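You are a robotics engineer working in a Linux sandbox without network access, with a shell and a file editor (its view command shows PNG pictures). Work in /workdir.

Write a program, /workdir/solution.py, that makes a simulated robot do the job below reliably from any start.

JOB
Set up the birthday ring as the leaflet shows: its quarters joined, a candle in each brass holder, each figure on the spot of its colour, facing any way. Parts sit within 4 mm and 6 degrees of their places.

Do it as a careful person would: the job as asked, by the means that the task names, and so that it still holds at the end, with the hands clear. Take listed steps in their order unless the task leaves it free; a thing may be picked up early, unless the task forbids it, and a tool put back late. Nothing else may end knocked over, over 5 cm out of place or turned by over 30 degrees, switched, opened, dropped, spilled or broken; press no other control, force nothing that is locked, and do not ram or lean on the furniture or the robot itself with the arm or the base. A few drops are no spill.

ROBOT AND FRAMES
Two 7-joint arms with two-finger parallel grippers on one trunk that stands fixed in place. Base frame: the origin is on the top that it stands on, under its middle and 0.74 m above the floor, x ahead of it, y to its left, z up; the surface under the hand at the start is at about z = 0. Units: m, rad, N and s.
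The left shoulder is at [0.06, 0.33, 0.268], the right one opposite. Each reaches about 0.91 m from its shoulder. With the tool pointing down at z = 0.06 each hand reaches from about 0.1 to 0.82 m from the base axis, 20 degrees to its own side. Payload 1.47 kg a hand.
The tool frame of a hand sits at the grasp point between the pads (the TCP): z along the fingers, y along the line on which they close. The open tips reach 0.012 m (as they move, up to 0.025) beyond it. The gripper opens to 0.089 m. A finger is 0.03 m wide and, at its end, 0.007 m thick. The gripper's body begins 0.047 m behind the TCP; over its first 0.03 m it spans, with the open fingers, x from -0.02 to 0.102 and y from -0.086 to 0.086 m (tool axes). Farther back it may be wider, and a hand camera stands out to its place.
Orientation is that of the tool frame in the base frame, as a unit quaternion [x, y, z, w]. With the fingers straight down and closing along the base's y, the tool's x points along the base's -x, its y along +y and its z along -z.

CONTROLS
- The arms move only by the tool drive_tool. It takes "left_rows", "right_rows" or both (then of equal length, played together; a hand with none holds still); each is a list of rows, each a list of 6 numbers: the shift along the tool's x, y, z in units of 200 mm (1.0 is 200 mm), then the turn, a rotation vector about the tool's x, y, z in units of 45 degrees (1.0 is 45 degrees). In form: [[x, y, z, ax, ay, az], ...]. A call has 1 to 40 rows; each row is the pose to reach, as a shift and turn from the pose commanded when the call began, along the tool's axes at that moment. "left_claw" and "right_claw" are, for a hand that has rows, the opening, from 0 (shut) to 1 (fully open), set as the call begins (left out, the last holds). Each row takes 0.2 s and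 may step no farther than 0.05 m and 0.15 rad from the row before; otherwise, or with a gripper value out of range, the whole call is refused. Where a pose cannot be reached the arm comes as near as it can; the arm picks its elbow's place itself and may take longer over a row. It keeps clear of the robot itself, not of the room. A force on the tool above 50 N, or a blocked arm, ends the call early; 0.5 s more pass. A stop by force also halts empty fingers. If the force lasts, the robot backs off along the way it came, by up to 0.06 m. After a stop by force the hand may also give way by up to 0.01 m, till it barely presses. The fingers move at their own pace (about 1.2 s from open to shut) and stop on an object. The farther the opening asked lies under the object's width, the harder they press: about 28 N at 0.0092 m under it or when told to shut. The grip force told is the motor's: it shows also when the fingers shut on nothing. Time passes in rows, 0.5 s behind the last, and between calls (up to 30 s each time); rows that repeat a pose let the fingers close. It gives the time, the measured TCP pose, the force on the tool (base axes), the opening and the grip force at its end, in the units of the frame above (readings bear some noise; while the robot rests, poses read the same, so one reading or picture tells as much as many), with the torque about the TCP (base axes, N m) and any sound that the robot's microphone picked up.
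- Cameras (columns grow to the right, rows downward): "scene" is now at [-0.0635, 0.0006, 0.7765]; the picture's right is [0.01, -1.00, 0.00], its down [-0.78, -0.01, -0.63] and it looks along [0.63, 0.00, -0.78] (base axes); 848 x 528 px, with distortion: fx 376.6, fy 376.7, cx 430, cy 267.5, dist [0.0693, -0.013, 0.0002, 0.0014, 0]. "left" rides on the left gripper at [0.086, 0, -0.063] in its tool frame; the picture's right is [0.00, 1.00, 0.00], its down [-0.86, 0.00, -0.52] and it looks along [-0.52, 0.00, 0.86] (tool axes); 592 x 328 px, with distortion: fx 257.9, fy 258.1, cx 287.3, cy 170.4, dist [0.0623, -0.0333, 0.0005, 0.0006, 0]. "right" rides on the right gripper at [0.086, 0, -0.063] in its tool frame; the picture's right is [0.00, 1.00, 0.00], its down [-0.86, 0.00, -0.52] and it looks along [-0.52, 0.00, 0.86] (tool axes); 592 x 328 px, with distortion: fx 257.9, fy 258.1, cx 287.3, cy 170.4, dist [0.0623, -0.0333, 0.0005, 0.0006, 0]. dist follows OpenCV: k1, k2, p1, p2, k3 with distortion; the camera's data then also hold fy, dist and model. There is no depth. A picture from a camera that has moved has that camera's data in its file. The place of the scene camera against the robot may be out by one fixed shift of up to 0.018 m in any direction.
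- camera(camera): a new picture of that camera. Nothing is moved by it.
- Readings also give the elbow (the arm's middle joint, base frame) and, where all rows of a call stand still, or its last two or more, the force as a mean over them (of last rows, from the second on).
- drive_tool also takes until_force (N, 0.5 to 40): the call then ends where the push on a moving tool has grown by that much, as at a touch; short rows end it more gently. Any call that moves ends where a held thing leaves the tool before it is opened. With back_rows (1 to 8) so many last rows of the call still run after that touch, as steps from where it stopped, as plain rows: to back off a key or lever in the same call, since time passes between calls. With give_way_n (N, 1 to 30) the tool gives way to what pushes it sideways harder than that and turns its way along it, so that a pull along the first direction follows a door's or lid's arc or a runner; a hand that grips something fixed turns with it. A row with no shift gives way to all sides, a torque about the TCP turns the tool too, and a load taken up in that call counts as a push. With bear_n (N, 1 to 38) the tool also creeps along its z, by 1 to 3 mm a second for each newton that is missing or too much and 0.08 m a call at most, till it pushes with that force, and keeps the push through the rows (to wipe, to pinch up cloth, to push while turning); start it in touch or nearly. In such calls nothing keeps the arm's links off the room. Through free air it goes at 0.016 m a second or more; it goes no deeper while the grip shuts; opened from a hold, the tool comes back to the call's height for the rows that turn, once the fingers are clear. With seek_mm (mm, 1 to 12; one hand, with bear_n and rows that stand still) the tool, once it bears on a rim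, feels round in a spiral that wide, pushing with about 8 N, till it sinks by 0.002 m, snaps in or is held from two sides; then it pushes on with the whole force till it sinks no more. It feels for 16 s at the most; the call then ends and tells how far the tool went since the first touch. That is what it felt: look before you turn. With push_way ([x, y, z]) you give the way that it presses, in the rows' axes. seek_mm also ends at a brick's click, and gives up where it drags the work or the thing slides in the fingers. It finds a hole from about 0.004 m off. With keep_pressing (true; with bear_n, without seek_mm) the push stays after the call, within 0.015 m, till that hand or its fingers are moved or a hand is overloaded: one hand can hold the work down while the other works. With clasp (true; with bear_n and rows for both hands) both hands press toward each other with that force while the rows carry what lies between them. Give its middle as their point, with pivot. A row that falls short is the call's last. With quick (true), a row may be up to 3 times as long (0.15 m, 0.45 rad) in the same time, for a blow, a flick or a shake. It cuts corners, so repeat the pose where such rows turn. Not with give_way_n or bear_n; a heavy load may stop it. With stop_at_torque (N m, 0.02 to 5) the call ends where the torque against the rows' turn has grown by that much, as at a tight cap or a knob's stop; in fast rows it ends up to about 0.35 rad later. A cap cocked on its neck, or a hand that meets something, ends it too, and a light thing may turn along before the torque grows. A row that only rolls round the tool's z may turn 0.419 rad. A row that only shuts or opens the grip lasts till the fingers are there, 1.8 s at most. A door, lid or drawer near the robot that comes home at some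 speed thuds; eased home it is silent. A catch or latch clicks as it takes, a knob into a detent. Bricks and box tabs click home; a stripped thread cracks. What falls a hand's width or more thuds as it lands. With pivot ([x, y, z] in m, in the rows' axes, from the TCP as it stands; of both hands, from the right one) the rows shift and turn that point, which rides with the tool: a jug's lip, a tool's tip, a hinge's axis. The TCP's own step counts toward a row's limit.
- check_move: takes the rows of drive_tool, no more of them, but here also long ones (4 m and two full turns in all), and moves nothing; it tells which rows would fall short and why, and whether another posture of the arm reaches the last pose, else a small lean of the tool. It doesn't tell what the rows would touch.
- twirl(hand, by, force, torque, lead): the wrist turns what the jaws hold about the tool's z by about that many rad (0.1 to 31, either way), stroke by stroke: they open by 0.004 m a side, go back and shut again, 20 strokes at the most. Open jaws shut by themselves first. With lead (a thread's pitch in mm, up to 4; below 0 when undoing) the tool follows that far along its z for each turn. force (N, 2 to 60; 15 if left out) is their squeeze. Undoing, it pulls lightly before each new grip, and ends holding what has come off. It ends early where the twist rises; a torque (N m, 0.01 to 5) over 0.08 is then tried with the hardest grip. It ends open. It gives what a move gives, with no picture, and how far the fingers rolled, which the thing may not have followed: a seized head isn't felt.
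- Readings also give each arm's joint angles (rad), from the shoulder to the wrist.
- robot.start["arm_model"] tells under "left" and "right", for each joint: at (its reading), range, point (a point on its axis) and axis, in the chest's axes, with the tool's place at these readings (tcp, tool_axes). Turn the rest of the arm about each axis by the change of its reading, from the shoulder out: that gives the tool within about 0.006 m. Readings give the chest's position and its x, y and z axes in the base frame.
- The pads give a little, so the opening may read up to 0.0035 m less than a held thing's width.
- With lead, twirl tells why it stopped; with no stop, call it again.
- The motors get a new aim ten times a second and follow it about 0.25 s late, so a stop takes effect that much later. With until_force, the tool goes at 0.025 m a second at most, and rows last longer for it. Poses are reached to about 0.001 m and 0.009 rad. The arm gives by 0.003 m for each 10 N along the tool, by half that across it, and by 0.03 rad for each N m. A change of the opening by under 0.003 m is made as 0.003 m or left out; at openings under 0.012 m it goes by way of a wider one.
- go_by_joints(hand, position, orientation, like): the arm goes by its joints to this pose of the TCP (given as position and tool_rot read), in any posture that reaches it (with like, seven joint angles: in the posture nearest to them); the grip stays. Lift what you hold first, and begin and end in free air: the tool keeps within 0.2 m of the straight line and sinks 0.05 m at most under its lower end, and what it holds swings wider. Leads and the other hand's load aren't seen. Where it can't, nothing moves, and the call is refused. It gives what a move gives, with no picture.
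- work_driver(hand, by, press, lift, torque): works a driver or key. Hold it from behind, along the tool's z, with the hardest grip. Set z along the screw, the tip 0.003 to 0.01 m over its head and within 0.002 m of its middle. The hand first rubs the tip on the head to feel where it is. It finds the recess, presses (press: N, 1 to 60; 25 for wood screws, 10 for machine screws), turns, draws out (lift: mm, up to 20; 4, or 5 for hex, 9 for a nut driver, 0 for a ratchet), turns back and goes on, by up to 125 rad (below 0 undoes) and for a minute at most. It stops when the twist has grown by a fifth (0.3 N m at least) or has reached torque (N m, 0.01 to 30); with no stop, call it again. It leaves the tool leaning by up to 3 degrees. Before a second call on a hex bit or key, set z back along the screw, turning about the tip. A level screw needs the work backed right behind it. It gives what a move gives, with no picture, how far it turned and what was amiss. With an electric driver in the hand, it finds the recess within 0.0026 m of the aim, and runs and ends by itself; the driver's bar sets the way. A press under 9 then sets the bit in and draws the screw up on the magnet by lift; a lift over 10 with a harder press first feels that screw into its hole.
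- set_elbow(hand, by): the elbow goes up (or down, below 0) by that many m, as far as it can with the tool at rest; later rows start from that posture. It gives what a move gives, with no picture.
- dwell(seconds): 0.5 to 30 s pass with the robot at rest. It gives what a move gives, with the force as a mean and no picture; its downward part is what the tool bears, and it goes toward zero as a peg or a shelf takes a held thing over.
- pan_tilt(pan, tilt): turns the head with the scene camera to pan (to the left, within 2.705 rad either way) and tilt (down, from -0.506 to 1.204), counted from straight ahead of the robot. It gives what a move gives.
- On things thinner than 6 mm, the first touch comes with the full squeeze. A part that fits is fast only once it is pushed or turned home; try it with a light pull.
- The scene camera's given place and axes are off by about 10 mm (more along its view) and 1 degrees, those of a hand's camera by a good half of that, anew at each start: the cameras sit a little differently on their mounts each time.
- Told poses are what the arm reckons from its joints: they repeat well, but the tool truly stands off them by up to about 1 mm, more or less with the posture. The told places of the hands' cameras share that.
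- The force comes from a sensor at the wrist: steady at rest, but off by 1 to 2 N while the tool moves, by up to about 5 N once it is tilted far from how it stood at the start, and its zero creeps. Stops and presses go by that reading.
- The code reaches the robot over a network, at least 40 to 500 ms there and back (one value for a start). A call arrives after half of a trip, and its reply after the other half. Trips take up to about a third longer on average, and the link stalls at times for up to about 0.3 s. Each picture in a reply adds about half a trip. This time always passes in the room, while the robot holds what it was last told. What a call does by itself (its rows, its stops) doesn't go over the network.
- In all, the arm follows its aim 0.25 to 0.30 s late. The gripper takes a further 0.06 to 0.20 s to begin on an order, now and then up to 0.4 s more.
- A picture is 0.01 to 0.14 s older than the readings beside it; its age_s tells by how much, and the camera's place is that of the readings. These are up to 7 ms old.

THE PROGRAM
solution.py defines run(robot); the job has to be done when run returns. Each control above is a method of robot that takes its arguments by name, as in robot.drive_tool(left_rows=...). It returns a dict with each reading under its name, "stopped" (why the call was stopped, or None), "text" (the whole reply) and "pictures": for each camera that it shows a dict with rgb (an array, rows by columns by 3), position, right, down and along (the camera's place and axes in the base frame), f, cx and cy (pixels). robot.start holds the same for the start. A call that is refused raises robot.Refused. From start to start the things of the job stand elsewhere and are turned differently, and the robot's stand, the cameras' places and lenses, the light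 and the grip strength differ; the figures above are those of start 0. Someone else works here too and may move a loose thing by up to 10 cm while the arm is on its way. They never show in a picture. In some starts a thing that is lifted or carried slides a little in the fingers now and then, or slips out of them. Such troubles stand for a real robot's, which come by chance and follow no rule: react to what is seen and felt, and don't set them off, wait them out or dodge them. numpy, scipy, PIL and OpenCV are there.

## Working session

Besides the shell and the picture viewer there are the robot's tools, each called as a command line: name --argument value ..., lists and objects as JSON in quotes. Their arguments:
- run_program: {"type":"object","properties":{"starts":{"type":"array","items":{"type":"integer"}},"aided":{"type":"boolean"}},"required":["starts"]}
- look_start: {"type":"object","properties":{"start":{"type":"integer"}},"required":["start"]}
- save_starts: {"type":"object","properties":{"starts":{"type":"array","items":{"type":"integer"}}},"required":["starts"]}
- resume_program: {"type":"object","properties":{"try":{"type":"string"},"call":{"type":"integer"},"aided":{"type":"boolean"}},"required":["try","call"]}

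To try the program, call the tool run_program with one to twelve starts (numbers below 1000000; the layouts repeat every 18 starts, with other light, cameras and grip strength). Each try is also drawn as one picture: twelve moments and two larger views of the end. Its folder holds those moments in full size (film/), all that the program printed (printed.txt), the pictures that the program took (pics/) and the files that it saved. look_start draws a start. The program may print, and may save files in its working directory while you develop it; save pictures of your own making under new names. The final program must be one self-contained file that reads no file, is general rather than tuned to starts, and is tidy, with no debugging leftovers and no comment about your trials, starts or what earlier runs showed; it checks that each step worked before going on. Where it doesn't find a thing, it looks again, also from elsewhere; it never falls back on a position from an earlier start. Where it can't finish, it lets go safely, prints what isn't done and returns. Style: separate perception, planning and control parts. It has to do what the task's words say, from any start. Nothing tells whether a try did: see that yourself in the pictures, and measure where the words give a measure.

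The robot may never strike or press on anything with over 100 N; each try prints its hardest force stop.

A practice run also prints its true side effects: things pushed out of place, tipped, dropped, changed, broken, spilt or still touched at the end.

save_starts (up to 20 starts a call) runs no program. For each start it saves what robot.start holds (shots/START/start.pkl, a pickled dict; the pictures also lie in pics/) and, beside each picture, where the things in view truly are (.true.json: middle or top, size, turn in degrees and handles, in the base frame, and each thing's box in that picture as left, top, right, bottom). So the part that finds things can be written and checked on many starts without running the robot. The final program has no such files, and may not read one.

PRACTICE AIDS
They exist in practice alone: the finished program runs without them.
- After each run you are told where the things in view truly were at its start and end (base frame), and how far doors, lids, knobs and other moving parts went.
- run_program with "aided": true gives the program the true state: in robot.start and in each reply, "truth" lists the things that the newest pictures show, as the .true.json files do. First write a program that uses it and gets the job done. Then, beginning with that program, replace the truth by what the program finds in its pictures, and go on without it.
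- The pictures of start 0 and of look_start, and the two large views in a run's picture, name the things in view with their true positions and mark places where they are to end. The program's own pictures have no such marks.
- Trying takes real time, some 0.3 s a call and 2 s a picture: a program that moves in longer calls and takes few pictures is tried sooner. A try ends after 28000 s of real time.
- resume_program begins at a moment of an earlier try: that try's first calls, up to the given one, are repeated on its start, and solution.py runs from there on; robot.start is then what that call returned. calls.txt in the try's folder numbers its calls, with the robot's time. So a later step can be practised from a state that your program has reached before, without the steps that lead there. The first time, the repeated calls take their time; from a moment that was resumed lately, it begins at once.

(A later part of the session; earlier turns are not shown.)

```bash
cd /workdir && cat src/h_space.py
```

```text
# =============================================================================
# Planning: free space
# =============================================================================

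LEAST_GAP = 1.5 * MM
FOREARM_ROOM, ELBOW_ROOM = 0.068, 0.01
BLOCKER_COST = 8


class Surroundings:
    """Distances from a moving shape to the things of a scene."""

    def __init__(self, scene, without=()):
        self.table = scene.furniture["table"]
        things = scene.things(without)
        self.fixed = [(thing, inverse(thing.T)) for thing in things if thing.kind in FURNITURE]
        self.parts = [thing for thing in things if thing.kind not in FURNITURE]
        self.points = [apply(part.T, part.shape.probes) for part in self.parts]
        self.middles = np.array([part.middle for part in self.parts]).reshape(-1, 3)
        self.radii = np.array([part.shape.radius for part in self.parts])

    def measure(self, shape, T, gaps, far=0.02, only_loose=False):
        """Lowers each thing's entry in gaps to its distance from the shape."""
        local, found = inverse(T), {}
        near = shape.solid_distances(apply(local, self.middles)).min(1) < self.radii + far
        for index in np.flatnonzero(near):
            if not (only_loose and self.parts[index].placed):
                found[self.parts[index]] = shape.distance(apply(local, self.points[index]), far)
        if not only_loose:
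            points = apply(T, shape.probes)
            found[self.table] = points[:, 2].min()
            for thing, own in self.fixed:
                found[thing] = thing.shape.distance(apply(own, points), far)
        for thing, gap in found.items():
            gaps[thing] = min(gap, gaps.get(thing, far))
        return gaps

    def measure_arm(self, kinematics, joints, gaps):
        """Lowers the furniture's entries in gaps to their distances from an arm's links."""
        upper_arm, forearm = kinematics.links(joints)
        for thing, own in self.fixed:
            gap = thing.shape.box_distance(apply(own, forearm)) - FOREARM_ROOM
            if thing.kind == "leaflet":
                edges = apply(inverse(upper_arm) @ thing.T, thing.shape.probes)
                gap = min(gap, upper_arm_shape().distance(edges) - kinematics.margin)
            gaps[thing] = min(gap, gaps.get(thing, gap))
        return gaps

    def elbow_room(self, kinematics, joints):
        """How far an arm's links are from the furniture; far below nil if the joints are strained."""
        if joints is None or not kinematics.at_ease(joints, 0.2):
            return -1
        return min(self.measure_arm(kinematics, joints, {}).values())


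def crowding(gaps, wish):
    """The cost of coming nearer to things than wished, and the loose parts that would be hit."""
    cost, blockers = 0, []
    for thing, gap in gaps.items():
        if gap >= LEAST_GAP:
            cost += (0.3 if thing.kind == "table" else 2) * max(0, 1 - gap / wish) ** 2
        elif thing.kind in FURNITURE or thing.placed:
            return np.inf, []
        else:
            cost += BLOCKER_COST * (1.5 if thing.kind == "candle" else 1)
            blockers.append(thing)
    return cost, blockers


@dataclass
class Access:
    """Tool poses from where a part is taken or released out into the open, and their cost.

    Where room is tight, roll tells how the upper arm has to be rolled before the hand goes in.
    """
    way: list
    cost: float
    blockers: list
    roll: float = None


def find_access(around, kinematics, tool, grasp, shape, budget=np.inf):
    """The cheapest way into a tool pose and out again, with the part or without; None if too dear."""
    def measure(T, gaps, lifted):
        around.measure(grasp.hand, T, gaps)
        if lifted:
            near = around.measure(shape, T @ inverse(grasp.T), {})
            gaps.update({thing: min(gap + 3 * MM, gaps.get(thing, 1)) for thing, gap in near.items()})
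        return crowding(gaps, 8 * MM)[0] < budget

    first, gaps = [shifted(tool, rise * UP) for rise in (0, 0.012, 0.024)], {}
    if not measure(tool, gaps, False):
        return None
    joints = plain = kinematics.posture(tool)
    if plain is None:
        return None
    tight = around.elbow_room(kinematics, plain) < ELBOW_ROOM
    if tight:
        rolled = [kinematics.rolled(tool, plain, plain[2] + roll) for roll in (0, -0.3, 0.3, -0.6, 0.6)]
        joints = max(rolled, key=lambda joints: min(around.elbow_room(kinematics, joints) // MM, ELBOW_ROOM / MM))
    around.measure_arm(kinematics, joints, gaps)
    if not (measure(first[1], gaps, False) and measure(first[2], gaps, True)):
        return None
    home = polar(-0.3, kinematics.heading(tool[:3, 3]))
    best = None
    for extra, direction in ((0, UP), (0.1, unit(UP - tool[:3, 2])), (0.2, unit(UP + home)), (0.2, -tool[:3, 2])):
        if best and best.cost <= crowding(gaps, 8 * MM)[0] + extra:
            break
        way, along = first + [shifted(first[-1], direction * 0.018 * k) for k in (1, 2, 3, 4)], dict(gaps)
        top = kinematics.solve(way[-1], joints)
        room = min(around.elbow_room(kinematics, bent) for bent in (top, kinematics.solve(way[-1], plain)))
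        if room > ELBOW_ROOM / 2 and all(measure(T, along, True) for T in way[3:]):
            cost, blockers = crowding(along, 8 * MM)
            if cost + extra < (best.cost if best else budget):
                best = Access(way, cost + extra, blockers, top[2] if tight else None)
    return best


def find_route(around, kinematics, joints, start, end, carried):
    """Tool poses from start to end that keep clear of the scene; None if there are none.

    carried lists the shapes that move along, each with its pose in the tool frame.
    """
    def at_height(T, height):
        return shifted(T, max(0, height - T[2, 3]) * UP)

    def follow(corners):
        poses, gaps, bent = [], {}, joints
        for first, last in zip([start] + corners, corners + [end]):
            for T in kinematics.line(first, last, bent):
                bent = kinematics.solve(T, bent)
                if bent is None or not (kinematics.at_ease(bent, 0.1) or len(poses) < 4):
                    return np.inf, None
                around.measure_arm(kinematics, bent, gaps)
                for shape, local in carried:
                    around.measure(shape, T @ local, gaps)
                poses.append(T)
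        cost, blockers = crowding(gaps, 18 * MM)
        return np.inf if blockers else cost, poses

    middle = (start[:3, 3] + end[:3, 3]) / 2
    hub = np.r_[0.54, np.clip(middle[1], -0.25, 0.22), 0.22]
    detours = [[at_height(start, height), at_height(end, height)] for height in (0, 0.15, 0.18, 0.21, 0.25)]
    for roll in (0, -90, 90):
        turning = pose(hub, tool_axes(kinematics.heading(hub) + roll * DEG))
        detours += [[at_height(start, 0.18), turning, at_height(end, 0.18)],
                    [pose(hub, start[:3, :3]), turning, pose(hub, end[:3, :3])]]
    best = np.inf, None
    for index, corners in enumerate(detours):
        if best[0] <= 0.15 * (index + 1):
            break
        cost, poses = follow(corners)
        best = min(best, (cost + 0.15 * index, poses), key=lambda pair: pair[0])
    return best[1]


def find_viewpoints(around, kinematics, view, point, count):
    """Tool poses from which a camera, of which a view is given, sees a point from several sides."""
    heading, found = kinematics.heading(point), []
    for roll in np.arange(-140, 141, 20) * DEG:
        for height, back in ((0.15, 0), (0.19, 0), (0.16, 0.05), (0.2, 0.09), (0.2, -0.07), (0.26, 0.15)):
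            T = pose(np.r_[point[:2], height] - polar(back, heading), tool_axes(heading + roll))
            joints = kinematics.posture(T) if view.would_frame(T, point) else None
            if (around.elbow_room(kinematics, joints) > ELBOW_ROOM / 2
                    and min(around.measure(hand_shape(89), T, {}).values()) > 0.015):
                found.append(T)
                break
    picks = np.unique((np.arange(count) + 0.5) * len(found) // count) if found else []
    return [found[int(index)] for index in picks]


class Floor:
    """A map of the level places on the table and on the quarters' board, and of the room round them."""
    CELL = 4 * MM

    def __init__(self, scene, without=(), keep_off=NOWHERE):
        self.corner = WORK_AREA[0, :2] - 0.02
        size = np.int32((WORK_AREA[1, :2] + 0.02 - self.corner) / self.CELL)
        self.level = np.full(size, -1, np.float32)
        levels = {"table": 0, "quarter board": BOARD_HEIGHT}
        for thing in sorted([scene.furniture["table"], *scene.things(without)],
                            key=lambda thing: levels.get(thing.kind, 1)):
            for corners in thing.shape.solid_corners:
                cells = (apply(thing.T, corners)[:, 1::-1] - self.corner[::-1]) / self.CELL
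                cv2.fillConvexPoly(self.level, cv2.convexHull(np.int32(cells)), levels.get(thing.kind, -1))
        self.level[self.cells(keep_off)] = self.level[[0, -1]] = self.level[:, [0, -1]] = -1
        self.room = sum(ndimage.distance_transform_edt(self.level == np.float32(level))
                        for level in levels.values()) * self.CELL

    def cells(self, points):
        index = np.clip(np.int32((points[..., :2] - self.corner) / self.CELL), 0, np.array(self.level.shape) - 1)
        return index[..., 0], index[..., 1]

    def spots(self, shape, attitude, yaws):
        """Resting poses of a shape all over the level places, and the room round each."""
        places = np.argwhere(self.room[::5, ::5] > 0.02) * 5 * self.CELL + self.corner
        turns = np.array([rot_z(yaw) @ attitude for yaw in yaws])
        outline = shape.probes[::1 + len(shape.probes) // 60] - shape.middle
        room = self.room[self.cells(places[:, None, None] + (outline @ turns.transpose(0, 2, 1))[..., :2])]
        poses = np.tile(np.eye(4), (len(places), len(turns), 1, 1))
        poses[..., :3, :3] = turns
        poses[..., :2, 3] = places[:, None] - (turns @ shape.middle)[:, :2]
        poses[..., 2, 3] = self.level[self.cells(places)][:, None] - (shape.corners @ attitude[2]).min()
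        return poses.reshape(-1, 4, 4), room.min(2).ravel()
```

```bash
cd /workdir && cat src/i_plan.py src/g_grasp.py
```

```text
# =============================================================================
# Planning: where the parts go and how they get there
# =============================================================================

REGRASP_COST, FAILURE_COST = 1.5, 1.0


@dataclass(eq=False)
class Seat:
    """A place for a part: its pose, in its hosts' frames if it has any, and how deep it sinks in."""
    fits: list
    depth: float = 0
    final: bool = False
    cost: float = 0

    @property
    def hosts(self):
        return [host for host, _ in self.fits if host]

    @property
    def T(self):
        poses = [host.T @ local if host else local for host, local in self.fits]
        if len(poses) == 1:
            return pose(poses[0][:3, 3], rot_z(yaw_of(poses[0]))) if self.final else poses[0]
        own, wanted = self._joints(poses)
        axes = rot_z(np.arctan2(*np.subtract(*wanted)[1::-1]) - np.arctan2(*np.subtract(*own)[1::-1]))
        return pose(wanted.mean(0) - axes @ own.mean(0), axes)

    def _joints(self, poses):
        """A quarter's joints with its hosts: in its own frame, and where the hosts want them."""
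        own = np.array([polar(RING_MIDDLE, -yaw_of(local) / 2) for _, local in self.fits])
        return own, np.array([apply(T, joint) for T, joint in zip(poses, own)])

    def misfit(self, part):
        """How far a part is off this seat: sideways, upwards and by its turn."""
        own, wanted = np.zeros((1, 3)), self.T[None, :3, 3]
        turn = tilt_of(part.T)
        if part.kind in QUARTERS:
            if self.hosts:
                own, wanted = self._joints([host.T @ local for host, local in self.fits])
            turn = max(turn, abs(wrap(yaw_of(part.T) - yaw_of(self.T))))
        off = apply(part.T, own) - wanted
        return np.linalg.norm(off[:, :2], axis=1).max(), off[:, 2].max(), turn


def seats_for(scene, part, site):
    """The places in the ring that are ready to take a part."""
    placed = [other for other in scene.parts if other.placed and other is not part]
    if part.kind in QUARTERS:
        turns = [(host, wrap(QUARTERS[part.kind][0] - QUARTERS[host.kind][0]))
                 for host in placed if host.kind in QUARTERS]
        fits = [(host, pose(axes=rot_z(turn))) for host, turn in turns if abs(turn) < 2]
        if fits:
            return [Seat(fits, RING_HEIGHT, True)]
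        return [Seat([(None, site)], 0, True)] if part.kind == "blue" else []
    if part.kind == "candle":
        seats = [Seat([(host, pose(HOLES["holder"][0]))], HOLDER_HEIGHT - CANDLE_SEAT, True)
                 for host in placed if host.kind == "holder"]
    else:
        seats = [Seat([(host, pose(hole))], PEG_LENGTH, True) for host in placed if host.kind in QUARTERS
                 for hole, spot in zip(HOLES[host.kind], (*QUARTERS[host.kind][1:], None))
                 if spot == FIGURES.get(part.kind)]
    return [seat for seat in seats if not any(
        other.kind == part.kind and np.linalg.norm(other.T[:3, 3] - seat.T[:3, 3]) < 0.02 for other in placed)]


@dataclass
class Move:
    """A planned pick and place."""
    part: Part
    arm: "Arm"
    grasp: Grasp
    pick: Access
    seat: Seat
    release: Access
    cost: float

    @property
    def blockers(self):
        return self.pick.blockers + self.release.blockers

    @property
    def low_points(self):
        """Points of the part and of the hand where they pass so low that other parts could be in the way."""
        probes = np.concatenate([self.grasp.hand.probes, apply(inverse(self.grasp.T), self.part.shape.probes)])
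        points = np.concatenate([apply(T, probes) for T in self.pick.way + self.release.way])
        return points[points[:, 2] < 0.115]


class Planner:
    """Chooses the ring's site and, for each part, the arm, the grasp and the next place."""

    def __init__(self, scene, arms):
        self.scene, self.arms, self.site = scene, arms, None
        self.failed_picks = []

    def choose_site(self):
        """Sets the ring's pose: clear of the furniture, in reach of both arms, with little to move."""
        scene = self.scene
        floor = Floor(scene, scene.parts)
        cells = np.argwhere((floor.room > RING_OUTER - 0.02) & (floor.level == 0))
        places = np.c_[(cells + 0.5) * floor.CELL + floor.corner, np.zeros(len(cells))]
        rim = np.array([polar(RING_OUTER, degrees * DEG) + 5 * MM * UP for degrees in range(0, 360, 5)])
        costs = np.zeros(len(places))
        for name, wish in (("peg board", 0.02), ("quarter board", 0.015), ("leaflet", 0.05)):
            thing = scene.furniture[name]
            if thing.T is not None:
                gaps = np.array([thing.shape.distance(apply(inverse(thing.T), rim + place), wish) for place in places])
                costs += 3 * (1 - gaps / wish) ** 2 + 30 * (gaps < 2 * MM)
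        for arm in self.arms:
            reach = np.linalg.norm((places - arm.kinematics.shoulder)[:, :2], axis=1) + RING_MIDDLE
            costs += (np.maximum(reach - 0.64, 0) / 0.04) ** 2
        chosen = []
        for index in np.argsort(costs):
            if len(chosen) < 10 and all(np.linalg.norm(places[index] - places[k]) > 0.011 for k in chosen):
                chosen.append(index)
        sites = [(costs[index] + self._site_cost(shifted(spin, places[index])), shifted(spin, places[index]))
                 for index in chosen for spin in SPINS]
        self.site = min(sites, key=lambda pair: pair[0])[1] if sites else None

    def adopt_site(self, blue):
        """Takes the blue quarter's pose as the site if it lies there or is joined; returns whether it did."""
        own = pose(blue.T[:3, 3] * (1, 1, 0), rot_z(yaw_of(blue.T)))
        shift, turn = difference(self.site, blue.T, blue.middle)
        joined = any(part.T is not None and difference(own @ pose(axes=rot_z(QUARTERS[part.kind][0])),
                                                       part.T, part.middle)[0] < 8 * MM
                     for part in self.scene.parts if part.kind in ("red", "green"))
        if joined or (shift < 6 * MM and turn < 3 * DEG):
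            self.site = own
        return self.site is own

    def _site_cost(self, site):
        cost, gone, in_way = 0, [], set()
        for kind, (turn, *_) in QUARTERS.items():
            gone += self.scene.of_kind(kind)
            around, T = Surroundings(self.scene, gone), site @ pose(axes=rot_z(turn))
            grasp = min(grasps_of(kind)[0], key=lambda grasp: grasp.cost + grasp.T[2, 2])
            gaps = around.measure(shape_of(kind), T, {}, only_loose=True)
            around.measure(hand_shape(round(grasp.opening / MM), True), T @ grasp.T, gaps)
            in_way |= {thing for thing, gap in gaps.items() if gap < 3 * MM and thing.kind not in FURNITURE}
            cost += min(3, crowding({thing: gap for thing, gap in gaps.items() if thing not in in_way}, 8 * MM)[0])
        return cost + sum(3 if thing.kind in QUARTERS else 1.5 * thing.upright for thing in in_way)

    def best_move(self, part, seats, budget=np.inf):
        """The cheapest way to take a part to one of the seats in one grasp; None if there is none."""
        around, (grasps, local) = Surroundings(self.scene, [part]), grasps_of(part.kind)
        tools, best = levelled(part) @ local, None
        if not seats:
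            return None
        at_end = lean_costs(seats[0].T @ local)
        base = np.array([grasp.cost for grasp in grasps]) + lean_costs(tools)
        base[tools[:, 2, 3] + 0.023 * tools[:, 2, 2] - 0.0135 * np.abs(tools[:, 2, 0]) < 1 * MM] = np.inf
        for failed in self.failed_picks:
            base += FAILURE_COST * (np.abs((tools - failed) * (1, 1, 1, 20)).max((1, 2)) < 0.4)
        costs = np.array([base + arm_costs(arm, tools) for arm in self.arms])
        floor, crowded = min(seat.cost for seat in seats), {}
        for flat in np.argsort(costs + at_end, axis=None):
            which, index = np.unravel_index(flat, costs.shape)
            arm, grasp, spent = self.arms[which], grasps[index], costs[which, index]
            limit = best.cost - 0.6 if best else budget
            if not spent + at_end[index] + floor < limit:
                break
            left = limit - spent
            pick = find_access(around, arm.kinematics, tools[index], grasp, part.shape, left - at_end[index] - floor)
            found = pick and self.best_release(around, arm, part, grasp, seats, left - pick.cost, crowded)
            if found:
                seat, release, cost = found
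                best = Move(part, arm, grasp, pick, seat, release, spent + pick.cost + cost)
        return best

    def best_release(self, around, arm, part, grasp, seats, budget=np.inf, crowded=None):
        """The cheapest seat for a held part: the seat, the way to it and their cost; or None."""
        crowded = {} if crowded is None else crowded
        spins = SPINS if part.kind not in QUARTERS and tilt_of(seats[0].T) < 0.1 else SPINS[:1]
        tools = np.concatenate([seat.T @ spins @ grasp.T for seat in seats])
        costs = np.repeat([seat.cost for seat in seats], len(spins)) + lean_costs(tools) + arm_costs(arm, tools)
        best = None
        for index in np.argsort(costs)[:400]:
            seat = seats[index // len(spins)]
            limit = best[2] - 0.3 if best else budget
            if costs[index] >= limit:
                break
            left = limit - costs[index]
            if seat not in crowded:
                crowded[seat] = crowding(around.measure(part.shape, seat.T, {}, only_loose=True), 4 * MM)
            extra, blockers = crowded[seat]
            release = find_access(around, arm.kinematics, tools[index], grasp, part.shape, left - extra)
            if release:
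                release.blockers += blockers
                extra += hiding_cost(around, tools[index], seat)
                if release.cost + extra < left:
                    best = seat, release, costs[index] + release.cost + extra
        return best

    def resting_seats(self, part, attitude, yaws, keep_off=NOWHERE, count=16):
        """Roomy level spots for a part in an attitude, clear of the given points and of the ring's site."""
        poses, room = Floor(self.scene, [part], keep_off).spots(part.shape, attitude, yaws)
        middles = poses[:, :3, :3] @ part.shape.middle + poses[:, :3, 3]
        standing = tilt_of(pose(axes=attitude)) < 0.1
        wish = 0.025 if part.kind in QUARTERS else 0.05 if standing else 0.07
        costs = 2 * np.maximum(0, 1 - room / wish) ** 2 + np.where(room < 8 * MM, np.inf, 0)
        costs += np.linalg.norm(middles - part.middle, axis=1) + np.maximum(0.38 - middles[:, 0], 0) * 25
        left_reach, right_reach = (np.linalg.norm((middles - arm.kinematics.shoulder)[:, :2], axis=1)
                                   for arm in self.arms)
        costs += (np.maximum(np.minimum(left_reach, right_reach) - 0.62, 0) / 0.06) ** 2
        if standing:
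            outline = part.shape.probes[::1 + len(part.shape.probes) // 60]
            points = outline @ poses[:, :3, :3].transpose(0, 2, 1) + poses[:, None, :3, 3] - self.site[:3, 3]
            costs += 4 * (np.linalg.norm(points[..., :2], axis=2).min(1) < RING_OUTER + 0.02)
            costs += 3 * (part.kind == "candle")
        chosen = []
        for index in np.argsort(costs)[:3000]:
            apart = np.linalg.norm(middles[chosen] - middles[index], axis=1) > 0.05
            if np.isfinite(costs[index]) and len(chosen) < count and (
                    apart | (np.abs(poses[chosen, :3, :3] - poses[index, :3, :3]).max((1, 2)) > 0.3)).all():
                chosen.append(index)
        return [Seat([(None, poses[index])], cost=costs[index]) for index in chosen]

    def standing_seats(self, part, keep_off=NOWHERE, count=16):
        """Free places where a part can stand; a candle is safest in a hole of the peg board."""
        if part.kind in QUARTERS:
            yaws = yaw_of(part.T) + np.arange(12) * 30 * DEG
            return self.resting_seats(part, np.eye(3), yaws, keep_off, 2 * count)
        seats, board = self.resting_seats(part, np.eye(3), [0], keep_off, count), self.scene.furniture["peg board"]
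        if part.kind == "candle" and board.T is not None:
            taken = np.concatenate([keep_off, *(apply(other.T, other.shape.probes) for other in self.scene.parts
                                                if other.T is not None and other is not part)])
            for hole in HOLES["peg board"]:
                room = np.linalg.norm((taken - apply(board.T, hole))[:, :2], axis=1).min(initial=1)
                if room > 0.025:
                    seats.append(Seat([(board, pose(hole))], PEG_LENGTH, cost=0.05 / room))
        return sorted(seats, key=lambda seat: seat.cost)

    def set_aside(self, part, keep_off=NOWHERE):
        """The next move on a part's way to stand upright at a free place, or None."""
        best = self.best_move(part, self.standing_seats(part, keep_off), np.inf if part.upright else 12)
        if part.upright or part.kind in QUARTERS or (best and best.cost < 8):
            return best
        attitude = lying_attitude(part.kind, levelled(part))
        stops = [seat for yaw in np.arange(8) * 45 * DEG for seat in self.resting_seats(part, attitude, [yaw], count=4)]
        return self.by_way_of(part, stops, lambda: self.standing_seats(part, keep_off), best) or best

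    def by_way_of(self, part, stops, goals, rival):
        """A move to that stop from which a part gets to its goals best; None if the rival move is better."""
        origin, scored = part.T, []
        for stop in stops:
            part.T = stop.T
            after = self.best_move(part, goals(), min([14] + [other.cost + 0.5 for other in scored]))
            part.T = origin
            if after:
                scored.append(Seat(stop.fits, stop.depth, cost=after.cost + stop.cost / 3))
        return self.best_move(part, scored, rival.cost - REGRASP_COST if rival else np.inf)

    def way_into(self, arm, tool):
        """A free way for an arm and its load into a tool pose, or None."""
        access = find_access(Surroundings(self.scene, [arm.load]), arm.kinematics, tool, arm.grasp, arm.load.shape)
        return access.way if access and not access.blockers else None

    def plan_rest(self, arm):
        """A free spot for what an arm holds, standing or else lying, and the way to it; or None."""
        part = arm.load
        part.T = arm.aim @ inverse(arm.grasp.T)
        around, choices = Surroundings(self.scene, [part]), [self.standing_seats(part, count=30)]
        if part.kind not in QUARTERS:
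            yaws = np.arange(8) * 45 * DEG
            choices.append(self.resting_seats(part, lying_attitude(part.kind, part.T), yaws, count=30))
        for seats in filter(None, choices):
            found = self.best_release(around, arm, part, arm.grasp, seats, BLOCKER_COST + 2)
            if found and not found[1].blockers:
                return found[:2]
        return None

    def next_move(self, part):
        """The next move on a part's way into the ring: there at once, or first upright or to a better place."""
        seats = seats_for(self.scene, part, self.site)
        if not seats:
            return None
        if not part.upright:
            return self.set_aside(part) or self.best_move(part, seats)
        direct = self.best_move(part, seats)
        if direct:
            return direct
        stops = self.standing_seats(part, apply(part.T, part.shape.probes), 6)
        return self.by_way_of(part, stops, lambda: seats, None)


def lying_attitude(kind, T):
    """How a part lies on a level place, with that side up which is the upper one in a pose."""
    if kind in FIGURES:
        return rot_x(np.copysign(95 * DEG, T[2, 1]))
    return rot_y(-(77 if kind == "holder" else 90) * DEG) @ rot_z(-np.arctan2(T[2, 1], T[2, 0]))


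def arm_costs(arm, tools):
    """Small costs for rolling the wrist far and for changing arms; infinite where it can't reach."""
    away = tools[:, :3, 3] - arm.kinematics.shoulder
    wrist = np.linalg.norm(away - 0.25 * tools[:, :3, 2], axis=1)
    azimuth = np.arctan2(tools[:, 0, 1], -tools[:, 1, 1])
    roll = np.abs(wrap(azimuth - np.arctan2(away[:, 1], away[:, 0])))
    return np.where(wrist < 0.73, 0.12 * roll + 0.4 * arm.parked + np.maximum(wrist - 0.66, 0) * 15, np.inf)


def hiding_cost(around, tool, seat):
    """A cost if another part would stand between the hand's camera and the mouth of a seat."""
    mouth = seat.T[:3, 3] + seat.depth * UP
    sight = np.linspace(mouth, apply(shifted(tool, 0.03 * UP), CAMERA_PLACE), 30)[3:]
    return 0.7 * any(part.kind not in QUARTERS and part not in seat.hosts
                     and part.shape.distance(apply(inverse(part.T), sight)) < 4 * MM for part in around.parts)


# =============================================================================
# Planning: grasps
# =============================================================================

FINGER_PLAY = 5 * MM


@dataclass(eq=False)
class Grasp:
    """The tool's pose in a part's frame, the width between the pads and how poor a hold it is."""
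    T: np.ndarray
    width: float
    cost: float = 0

    @property
    def opening(self):
        return self.width + 2 * FINGER_PLAY

    @property
    def hand(self):
        return hand_shape(round(self.opening / MM))


def pinches_of(kind):
    """Ways to pinch a part: the point, the line of closing, the greatest width and a cost."""
    x, y, _ = np.eye(3)
    if kind in QUARTERS:
        return [(polar(RING_MIDDLE, degrees * DEG) + 10 * MM * UP, polar(1, degrees * DEG), 0.053,
                 abs(degrees) / 15) for degrees in (0, -10, 10, -20, 20, -30, 30)]
    if kind == "holder":
        return [(22.5 * MM * UP, y, 0.023, 0)]
    if kind == "candle":
        return [(height * MM * UP, y, 0.014, cost) for height, cost in ((55, 0), (72, 0.5), (38, 0.5))]
    corners = shape_of(kind).corners
    widest = corners[np.abs(corners[:, 0]) > np.abs(corners[:, 0]).max() - 0.7 * MM, 2].mean()
    return [(44 * MM * UP, y, FIGURE_THICKNESS + 2 * MM, 0), (max(widest, 27 * MM) * UP, x, 0.05, 1.5)]


@lru_cache(maxsize=None)
def grasps_of(kind):
    """All grasps of a kind of part, and their poses as one array."""
    shape, grasps = shape_of(kind), []
    pitches = range(-40, 41, 10) if kind in QUARTERS else range(-150, 151, 10)
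    depths = ({6: 0, 3.5: 0.6, -1.5: 2} if kind in QUARTERS else {6: 0, 3.5: 0.6} if kind == "holder"
              else {13: 0, 7: 0.3, 3.5: 0.8})
    for (point, line, most, cost), pitch, depth, aside in itertools.product(
            pinches_of(kind), pitches, depths, (0, -10, 10)):
        ahead = rotation(line * pitch * DEG) @ -UP
        axes = np.c_[np.cross(line, ahead), line, ahead]
        local = (shape.edge_points - point) @ axes + np.array([aside, 0, -depth]) * MM
        between = local[(np.abs(local[:, 0]) < PAD_HALF_WIDTH) & (np.abs(local[:, 2] + 0.0195) < 0.0195), 1]
        if len(between) == 0 or np.ptp(between) > most or (aside and kind in QUARTERS):
            continue
        width, middle = np.ptp(between), (between.min() + between.max()) / 2
        origin = point + axes @ (-aside * MM, middle, depth * MM - fingertip_reach(width))
        for flip in (0, np.pi) if shape.sidedness else (0,):
            grasp = Grasp(pose(origin, axes @ rot_z(flip)), width, cost + depths[depth] + 0.06 * abs(aside))
            if grasp.hand.distance(apply(inverse(grasp.T), shape.probes)) > 2 * MM:
                grasps += [Grasp(pose(axes=rot_z(spin * DEG)) @ grasp.T, width, grasp.cost)
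                           for spin in range(0, 1 if shape.sidedness else 360, 15)]
    return grasps, np.array([grasp.T for grasp in grasps])


def levelled(part):
    """The part's pose, spun about its axis so that the pads of a lying part are equally high."""
    if part.upright:
        return part.T
    spin = np.arctan2(part.T[2, 1], part.T[2, 0])
    if part.shape.sidedness:
        spin = wrap(2 * spin + np.pi) / 2
        spin *= abs(spin) < 10 * DEG
    return part.T @ pose(axes=rot_z(spin))


def lean_costs(tools):
    """What it costs to hold the tool in each of these poses; infinite where it leans too far."""
    lean = np.arccos(np.clip(-tools[:, 2, 2], -1, 1)) / (30 * DEG)
    return np.where((lean < 2.2) & (np.abs(tools[:, 2, 1]) < 0.35), 0.4 * lean + 0.4 * lean ** 2, np.inf)
```

```bash
cd /workdir && cat src/l_look.py src/m_handle.py src/n_job.py
```

```text
# =============================================================================
# Control: looking
# =============================================================================

# Poses that scan the work area, as x, y, z and the camera's azimuth in degrees.
SCAN = {"right": ((0.58, -0.10, 0.19, 90), (0.66, -0.05, 0.19, 0), (0.68, -0.27, 0.19, 0),
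                  (0.56, -0.33, 0.19, -90), (0.50, -0.42, 0.30, 0)),
        "left": ((0.48, 0.17, 0.19, -90), (0.64, 0.17, 0.19, -90), (0.68, 0.10, 0.19, 0), (0.68, 0.30, 0.19, 0),
                 (0.66, 0.35, 0.20, 90), (0.50, 0.35, 0.20, 90), (0.50, 0.28, 0.19, 150))}
# Poses round the blue quarter that calibrate the right camera, as azimuth, pitch and
# roll in degrees and distance; the left hand mirrors them.
ORBIT = ((0, 0, 0, 0.11), (-60, 20, 0, 0.14), (-100, 0, 0, 0.12),
         (20, 0, 22, 0.15), (80, -15, 0, 0.15), (125, 0, 0, 0.14))
OVERVIEW = {"right": pose((0.56, -0.05, 0.28), tool_axes(0)), "left": pose((0.56, 0.08, 0.26), tool_axes(0))}


class Lookout:
    """Moves the hands' cameras about in order to find the things and to measure them."""

    def __init__(self, pilot, scene):
        self.pilot, self.scene = pilot, scene

    def first_survey(self):
        """Calibrates both cameras on the blue quarter and finds everything, from high above."""
        left, right = self.pilot.arms
        unwound = pose((0.42, 0.27, 0.32), tool_axes(90 * DEG * np.sign(left.read("joint angles")[6])))
        views = self._views_from(left, [PARKING["left"]], [unwound])
        blues = []
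        for arm in (right, left):
            orbit, blue = self._calibrate(arm)
            views += orbit[:2] + self._views_from(arm, self._scan(arm))
            matching = [view for view in orbit + views
                        if view.camera is arm.camera and agreement([view], shape_of("blue"), blue) > 0.3]
            blues.append(apply(calibrate(matching, shape_of("blue"), blue), shape_of("blue").middle))
        right.parked = True
        if np.linalg.norm(blues[0] - blues[1]) < 4 * MM:
            left.camera.offset = left.camera.offset + blues[0] - blues[1]
        self.scene.find_table(views)
        self.scene.find(views)

    def _calibrate(self, arm):
        """Returns an overview, views all round the blue quarter, and its pose."""
        shape, mirror = shape_of("blue"), 1 if arm.side == "right" else -1
        for attempt in range(4):
            views = self._views_from(arm, [shifted(OVERVIEW[arm.side], (0, 0.04 * mirror * attempt, 0))])
            search = Search(views, (0.33, -0.25, 0.02), (0.75, 0.25, 0.02))
            guesses = search.candidates(shape, "blue", [np.eye(3)], [0], (1, 1, 0, 0, 0, 1), 1 + attempt)
            if not guesses:
                continue
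            point = np.clip(apply(guesses[0], shape.middle), (0.45, -0.14, 0), (0.6, 0.14, 1))
            poses = []
            for azimuth, pitch, roll, distance in ORBIT:
                axes = tool_axes(mirror * azimuth * DEG) @ rot_y(pitch * DEG) @ rot_x(mirror * roll * DEG)
                poses.append(pose(point + 5 * MM * UP - distance * axes[:, 2], axes))
            orbit = self._views_from(arm, [T for T in poses if arm.kinematics.posture(T) is not None])
            blue = calibrate(orbit, shape, guesses[0])
            if sum(agreement([view], shape, blue) > 0.75 for view in orbit) >= max(4, len(orbit) - 1):
                return views + orbit, blue
            arm.camera.correction, arm.camera.offset = np.eye(4), np.zeros(3)
        raise Mishap(f"the {arm.side} camera could not be calibrated on the blue quarter")

    @staticmethod
    def _scan(arm):
        return [pose(row[:3], tool_axes(row[3] * DEG)) for row in SCAN[arm.side]]

    @staticmethod
    def _views_from(arm, poses, via=()):
        """Views from poses that lie so high that straight lines between them are free."""
        views = []
        for T in poses:
            arm.go([*via, T])
            views.append(arm.look())
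        return views

    def _visit(self, arm, poses):
        """Views from those of the poses to which there is a free way."""
        views = []
        for T in poses:
            try:
                self.pilot.travel(arm, T, MAX_GAP)
            except Mishap:
                continue
            views.append(arm.look())
        return views

    def views_of(self, point, count):
        """Views of a point from several sides, by the arm at work if it can take them."""
        around = Surroundings(self.scene)
        options = [(arm, find_viewpoints(around, arm.kinematics, arm.view, point, count)) for arm in self.pilot.arms]
        arm, poses = min(options, key=lambda option: (
            np.linalg.norm(point - option[0].kinematics.shoulder) + 0.15 * option[0].parked - len(option[1])))
        if poses and np.linalg.norm(poses[0] - arm.aim) > np.linalg.norm(poses[-1] - arm.aim):
            poses.reverse()
        return self._visit(arm, poses)

    def search_near(self, point):
        """Looks again at all that lies round a point, and searches there for what is lost."""
        views = self.views_of(point, 4)
        self.scene.update(views, [part for part in self.scene.parts
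                                  if part.T is not None and np.linalg.norm(part.middle - point) < 0.12])
        reach = np.array([0.2, 0.2, 1])
        area = np.clip([point - reach, point + reach], *WORK_AREA)
        if views and self.scene.lost():
            self.scene.find(views, area)

    def search_everywhere(self):
        """Scans the whole work area again."""
        views = []
        for arm in sorted(self.pilot.arms, key=lambda arm: arm.parked):
            views += self._visit(arm, [OVERVIEW[arm.side], *self._scan(arm)])
        self.scene.update(views)
        self.scene.find(views)

    def inspect(self, site):
        """Measures all parts of the ring anew, each from several sides."""
        arm, views = self.pilot.right, []
        for turn in np.arange(-120, 121, 60) * DEG:
            azimuth = arm.kinematics.heading(site[:3, 3]) + turn
            views += self._visit(arm, [pose(site[:3, 3] + polar(0.03, azimuth) + 0.19 * UP, tool_axes(azimuth))])
        self.scene.update(views, [part for part in self.scene.parts
                                  if part.T is not None and np.linalg.norm(part.middle - site[:3, 3]) < 0.16])
        if views and self.scene.lost():
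            self.scene.find(views)


# =============================================================================
# Control: taking and putting
# =============================================================================

HOVER = 6 * MM
SUNK = 4 * MM
MOST_SLIDE = 12 * MM


class Handler:
    """Carries out planned moves by sight and by touch."""

    def __init__(self, pilot, planner, scene):
        self.pilot, self.planner, self.scene = pilot, planner, scene

    def take(self, move):
        """Grips a part and lifts it; returns False if a look shows that the plan doesn't fit it."""
        arm, part, grasp, way = move.arm, move.part, move.grasp, move.pick.way
        planned, middle = part.T, part.middle
        self.pilot.travel(arm, way[-1], grasp.opening, move.pick.roll)
        level = self._outlook(arm, way, middle)
        if level < len(way) - 1 and not arm.feel([way[level]]):
            self._retreat(arm, way)
            raise Mishap(f"something is in the way above the {part.kind}")
        self._watch(arm, [part])
        shift, turn = difference(planned, part.T, middle)
        if shift > 3 * MM or turn > 8 * DEG:
            return False
        way = [arm.aim @ inverse(arm.view.tool) @ part.T @ inverse(planned) @ T for T in way]
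        if not (arm.feel([way[2], shifted(way[0], 4 * MM * UP)]) and arm.feel(way[:1], 2 * MM)):
            if arm.T[2, 3] - way[0][2, 3] > 3 * MM:
                self._retreat(arm, way)
                raise Mishap(f"the fingers met something beside the {part.kind}")
            arm.go([shifted(arm.aim, 1 * MM * UP)])
        arm.set_gap(0)
        arm.load, arm.grasp, part.placed = part, grasp, False
        if not (-4.5 * MM < arm.gap - grasp.width < 2.5 * MM and self._measure_load(arm, 0)):
            arm.load = None
            arm.set_gap(grasp.opening)
            self._retreat(arm, way)
            raise Mishap(f"the fingers did not close on the {part.kind} as they should")
        if not arm.feel([way[2], way[-1]], force=15):
            raise Mishap(f"the {part.kind} is caught")
        return True

    def put(self, arm, seat, release):
        """Brings the held part into its seat, lets go and looks at the result."""
        part, way, slack = arm.load, release.way, MOST_SLIDE
        self.pilot.travel(arm, way[-1], roll=release.roll)
        if part.kind in QUARTERS and seat.hosts:
            self._watch(arm, seat.hosts)
        if not arm.feel([shifted(way[0], max(seat.depth + HOVER, 0.015) * UP)]):
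            arm.feel([shifted(arm.aim, HOVER * UP)])
        for attempt in range(6):
            tool, way = self._hover(arm, seat, way, slack)
            height = self._lower(arm, seat, tool, attempt)
            if height < SUNK or not seat.depth:
                break
            excess = height - seat.depth
            if 1.8 * MM < abs(excess) < MOST_SLIDE and (attempt == 0 or excess > 0) and part.kind not in QUARTERS:
                arm.grasp = Grasp(inverse(shifted(arm.T @ inverse(arm.grasp.T), -excess * UP)) @ arm.T, arm.grasp.width)
                height, slack = height - excess, 0
            arm.feel([shifted(arm.T, (max(seat.depth - height, 0) + HOVER / 2) * UP)], 5 * MM, 10)
        else:
            raise Mishap(f"the {part.kind} does not go in")
        sunk = arm.T @ inverse(arm.grasp.T)
        part.T, arm.load = shifted(sunk, -height * UP), None
        arm.drive([arm.T], arm.grasp.opening)
        way = [shifted(T, arm.aim[:3, 3] - way[0][:3, 3]) for T in way]
        self._retreat(arm, way[:self._outlook(arm, way, part.middle) + 1])
        self._watch(arm, [*seat.hosts, part])

    def _hover(self, arm, seat, way, slack):
        """Brings the held part right over its seat; returns the tool's pose in the seat and the way there."""
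        part = arm.load
        for _ in range(4):
            if not self._measure_load(arm, slack) and seat.final:
                raise Mishap(f"the {part.kind} does not sit in the fingers as it should")
            self._compare(arm, seat.hosts)
            goal = seat.T
            if part.kind not in QUARTERS:
                goal = pose(goal[:3, 3], rotation(swing(part.T[:3, 2], goal[:3, 2])) @ part.T[:3, :3])
            tool = goal @ arm.grasp.T
            shift, turn = difference(way[0], tool, way[0][:3, 3])
            if shift > 5 * MM or turn > 5 * DEG:
                way = self.planner.way_into(arm, tool)
                if not way:
                    raise Mishap(f"the {part.kind} has shifted too far in the fingers")
            above = shifted(arm.aim @ inverse(arm.view.tool) @ tool, (seat.depth + HOVER / 2) * UP)
            near = np.linalg.norm((above - arm.aim)[:2, 3]) < 4 * MM and difference(above, arm.aim, UP)[1] < 4 * DEG
            if not arm.feel([shifted(above, (0 if near else HOVER / 2) * UP)], 5 * MM):
                arm.feel([shifted(arm.aim, HOVER / 2 * UP)])
            if near:
                return tool, way
        raise Mishap(f"the {part.kind} could not be brought over its place")

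    @staticmethod
    def _lower(arm, seat, tool, attempt):
        """Lowers the held part as far as it goes; returns how far above its seat it then is."""
        def height():
            return arm.T[2, 3] - tool[2, 3]

        if seat.depth and arm.load.kind not in QUARTERS:
            arm.press(20, give_way_n=1)
        else:
            arm.feel([shifted(arm.aim, -(height() + 8 * MM) * UP)], 2.5 * MM)
        if seat.depth and height() > seat.depth - 4 * MM and attempt % 2:
            arm.press(2, seek_mm=4)
        if SUNK < height() < seat.depth - 4 * MM:
            arm.press(15, give_way_n=1)
        return height()

    def set_down(self, arm):
        """Frees the hand of its load: at a free spot if it can, otherwise where it is."""
        arm.feel([shifted(arm.aim, 0.03 * UP)], force=10)
        plan = self.planner.plan_rest(arm)
        if plan:
            try:
                self.put(arm, *plan)
            except Mishap:
                pass
        if arm.load:
            part = arm.load
            arm.feel([pose(np.r_[arm.aim[:2, 3], 0.025], arm.aim[:3, :3])], 5 * MM)
            part.T, arm.load = arm.T @ inverse(arm.grasp.T), None
            part.forget()
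            arm.set_gap(arm.grasp.opening)
            arm.feel([shifted(arm.aim, 0.08 * UP)])

    @staticmethod
    def _outlook(arm, way, point):
        """The last pose of a way from which the camera has a point well in its picture."""
        return max([index for index in range(3, len(way)) if arm.view.would_frame(way[index], point)]
                   or [len(way) - 1])

    @staticmethod
    def _retreat(arm, way):
        arm.feel([T for T in (way[2], way[-1]) if T[2, 3] > arm.aim[2, 3]] or [way[-1]], force=10)

    def _measure_load(self, arm, slack):
        """Looks at how the held part sits in the fingers; returns whether that could be made out."""
        part, view = arm.load, arm.look()
        held = fit_held(view, part.shape, inverse(arm.grasp.T), slack, self.scene.known([part]))
        if held is not None:
            arm.grasp, part.T = Grasp(inverse(held), arm.grasp.width), view.tool @ held
        return held is not None

    def _watch(self, arm, parts):
        arm.look()
        self._compare(arm, parts)

    def _compare(self, arm, parts):
        """Measures these parts in the hand's last picture, and checks that the others are still there."""
        for part in self.scene.update([arm.view], parts, arm.load):
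            if part in parts or not arm.load:
                raise Mishap(f"the {part.kind} is not where it was")


# =============================================================================
# The job
# =============================================================================

STEPS = (("blue",), ("red", "green"), ("yellow",), ("holder",), ("star", "boat", "tree", "lighthouse"),
         ("house", "four", "heart", "fish"), ("candle",))
# How far a part may be off its seat, sideways, upwards and by its turn: to count as
# sitting in it at all, and to be left as it is.
SEATED = (6 * MM, 5 * MM, 12 * DEG)
NEAT = {"quarter": (2 * MM, 3.5 * MM, 1.2 * DEG), "peg": (4 * MM, 3.5 * MM, 6 * DEG)}
MOST_TRIES, MOST_INSPECTIONS = 9, 12


class Job:
    """Works through the leaflet's steps, always from what the cameras last showed."""

    def __init__(self, robot):
        self.scene = Scene()
        self.pilot = Pilot(robot, self.scene)
        self.lookout = Lookout(self.pilot, self.scene)
        self.planner = Planner(self.scene, self.pilot.arms)
        self.handler = Handler(self.pilot, self.planner, self.scene)
        self.tries = dict.fromkeys(self.scene.parts, 0)
        self.redone = dict.fromkeys(self.scene.parts, 0)
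        self.missing, self.inspections = set(), 0

    def build(self):
        self.lookout.first_survey()
        self.take_stock()
        while self.inspections < MOST_INSPECTIONS:
            move = self.choose_move()
            if not move:
                self.inspect()
                move = self.choose_move()
                if not move:
                    break
            settled = [part for part in self.scene.parts if part.placed and part is not move.part]
            self.attempt(move)
            self.take_stock([move.part] if move.part.kind in QUARTERS else [])
            if not all(part.placed for part in settled):
                self.inspect()

    def inspect(self):
        """Looks at the whole ring and takes stock of it afresh."""
        self.inspections, self.missing = self.inspections + 1, set()
        self.lookout.inspect(self.planner.site)
        self.take_stock(self.scene.parts)

    def attempt(self, move):
        """Carries out a move and clears up after a mishap."""
        self.tries[move.part] += 1
        try:
            if self.handler.take(move):
                self.handler.put(move.arm, move.seat, move.release)
        except Mishap as mishap:
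            print(f"Trouble: {mishap}.")
            self.planner.failed_picks.append(move.pick.way[0])
            point = move.arm.aim[:3, 3] * (1, 1, 0)
            self.free_hand(move.arm)
            if not set(self.scene.lost()) - self.missing:
                self.lookout.search_near(point)

    def free_hand(self, arm):
        try:
            if arm.load:
                self.handler.set_down(arm)
        except Mishap as mishap:
            print(f"Trouble: {mishap}.")

    def find_lost(self):
        """Searches for lost things: where they were last seen, then everywhere."""
        for wide in (False, True, False, True):
            lost = [thing for thing in self.scene.lost() if thing not in self.missing]
            if lost and wide:
                self.lookout.search_everywhere()
            for thing in [] if wide else lost:
                if thing.T is None and thing.last_seen is not None:
                    self.lookout.search_near(thing.last_seen * (1, 1, 0))
        self.missing = set(self.scene.lost())

    def take_stock(self, doubted=()):
        """Works out which parts are in their places; the doubted ones have to sit neatly."""
        self.find_lost()
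        scene, planner = self.scene, self.planner
        for part in scene.parts:
            part.placed = False
        blue = scene.of_kind("blue")[0]
        if planner.site is None or (blue.T is not None and not planner.adopt_site(blue)):
            planner.choose_site()
        for part in (part for step in STEPS for part in scene.parts if part.kind in step and part.T is not None):
            misfits = [np.abs(seat.misfit(part)) for seat in seats_for(scene, part, planner.site)]
            part.placed = any((misfit < SEATED).all() for misfit in misfits)
            if part.placed and part in doubted and self.redone[part] < 2 and not scene.riders(part):
                neat = NEAT["quarter" if part.kind in QUARTERS else "peg"]
                part.placed = part is blue or any((misfit < neat).all() for misfit in misfits)
                self.redone[part] += not part.placed
            if not part.placed:
                scene.settle(part)

    def choose_move(self):
        """The next move: lying parts are stood up while there is room, then come the leaflet's steps."""
        open_parts = [part for part in self.scene.parts
                      if part.T is not None and not part.placed and self.tries[part] < MOST_TRIES]
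        if not any(part.placed for part in self.scene.parts):
            lying = [part for part in open_parts if not part.upright]
            move = self.cheapest(lying, self.planner.set_aside)
            if move:
                return move
        for step in STEPS:
            move = self.cheapest([part for part in open_parts if part.kind in step], self.planner.next_move)
            if move:
                return move
        return None

    def cheapest(self, parts, plan):
        """The cheapest of the parts' moves or, if something is in its way, the move that clears that."""
        moves = []
        for move in filter(None, map(plan, parts)):
            moves.append(move)
            if move.cost < 3:
                break
        for move in sorted(moves, key=lambda move: move.cost):
            keep_off = []
            while move and move.blockers and len(keep_off) < 4:
                blocker = move.blockers[0]
                keep_off.append(move.low_points)
                move = self.tries[blocker] < MOST_TRIES and self.planner.set_aside(blocker, np.concatenate(keep_off))
            if move and not move.blockers:
                return move
        return None

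    def finish(self):
        """Frees the hands, takes them clear and tells what isn't done."""
        for arm in self.pilot.arms:
            self.free_hand(arm)
            try:
                self.pilot.park(arm)
            except Mishap as mishap:
                print(f"Trouble: {mishap}.")
        undone = [part.kind + (" quarter" if part.kind in QUARTERS else "")
                  for part in self.scene.parts if not part.placed]
        print("Not in place: " + ", ".join(undone) + "." if undone else "The birthday ring is set up.")


def run(robot):
    job = Job(robot)
    try:
        job.build()
    except (Mishap, robot.Refused) as reason:
        print(f"Cannot go on: {reason}.")
    job.finish()
```

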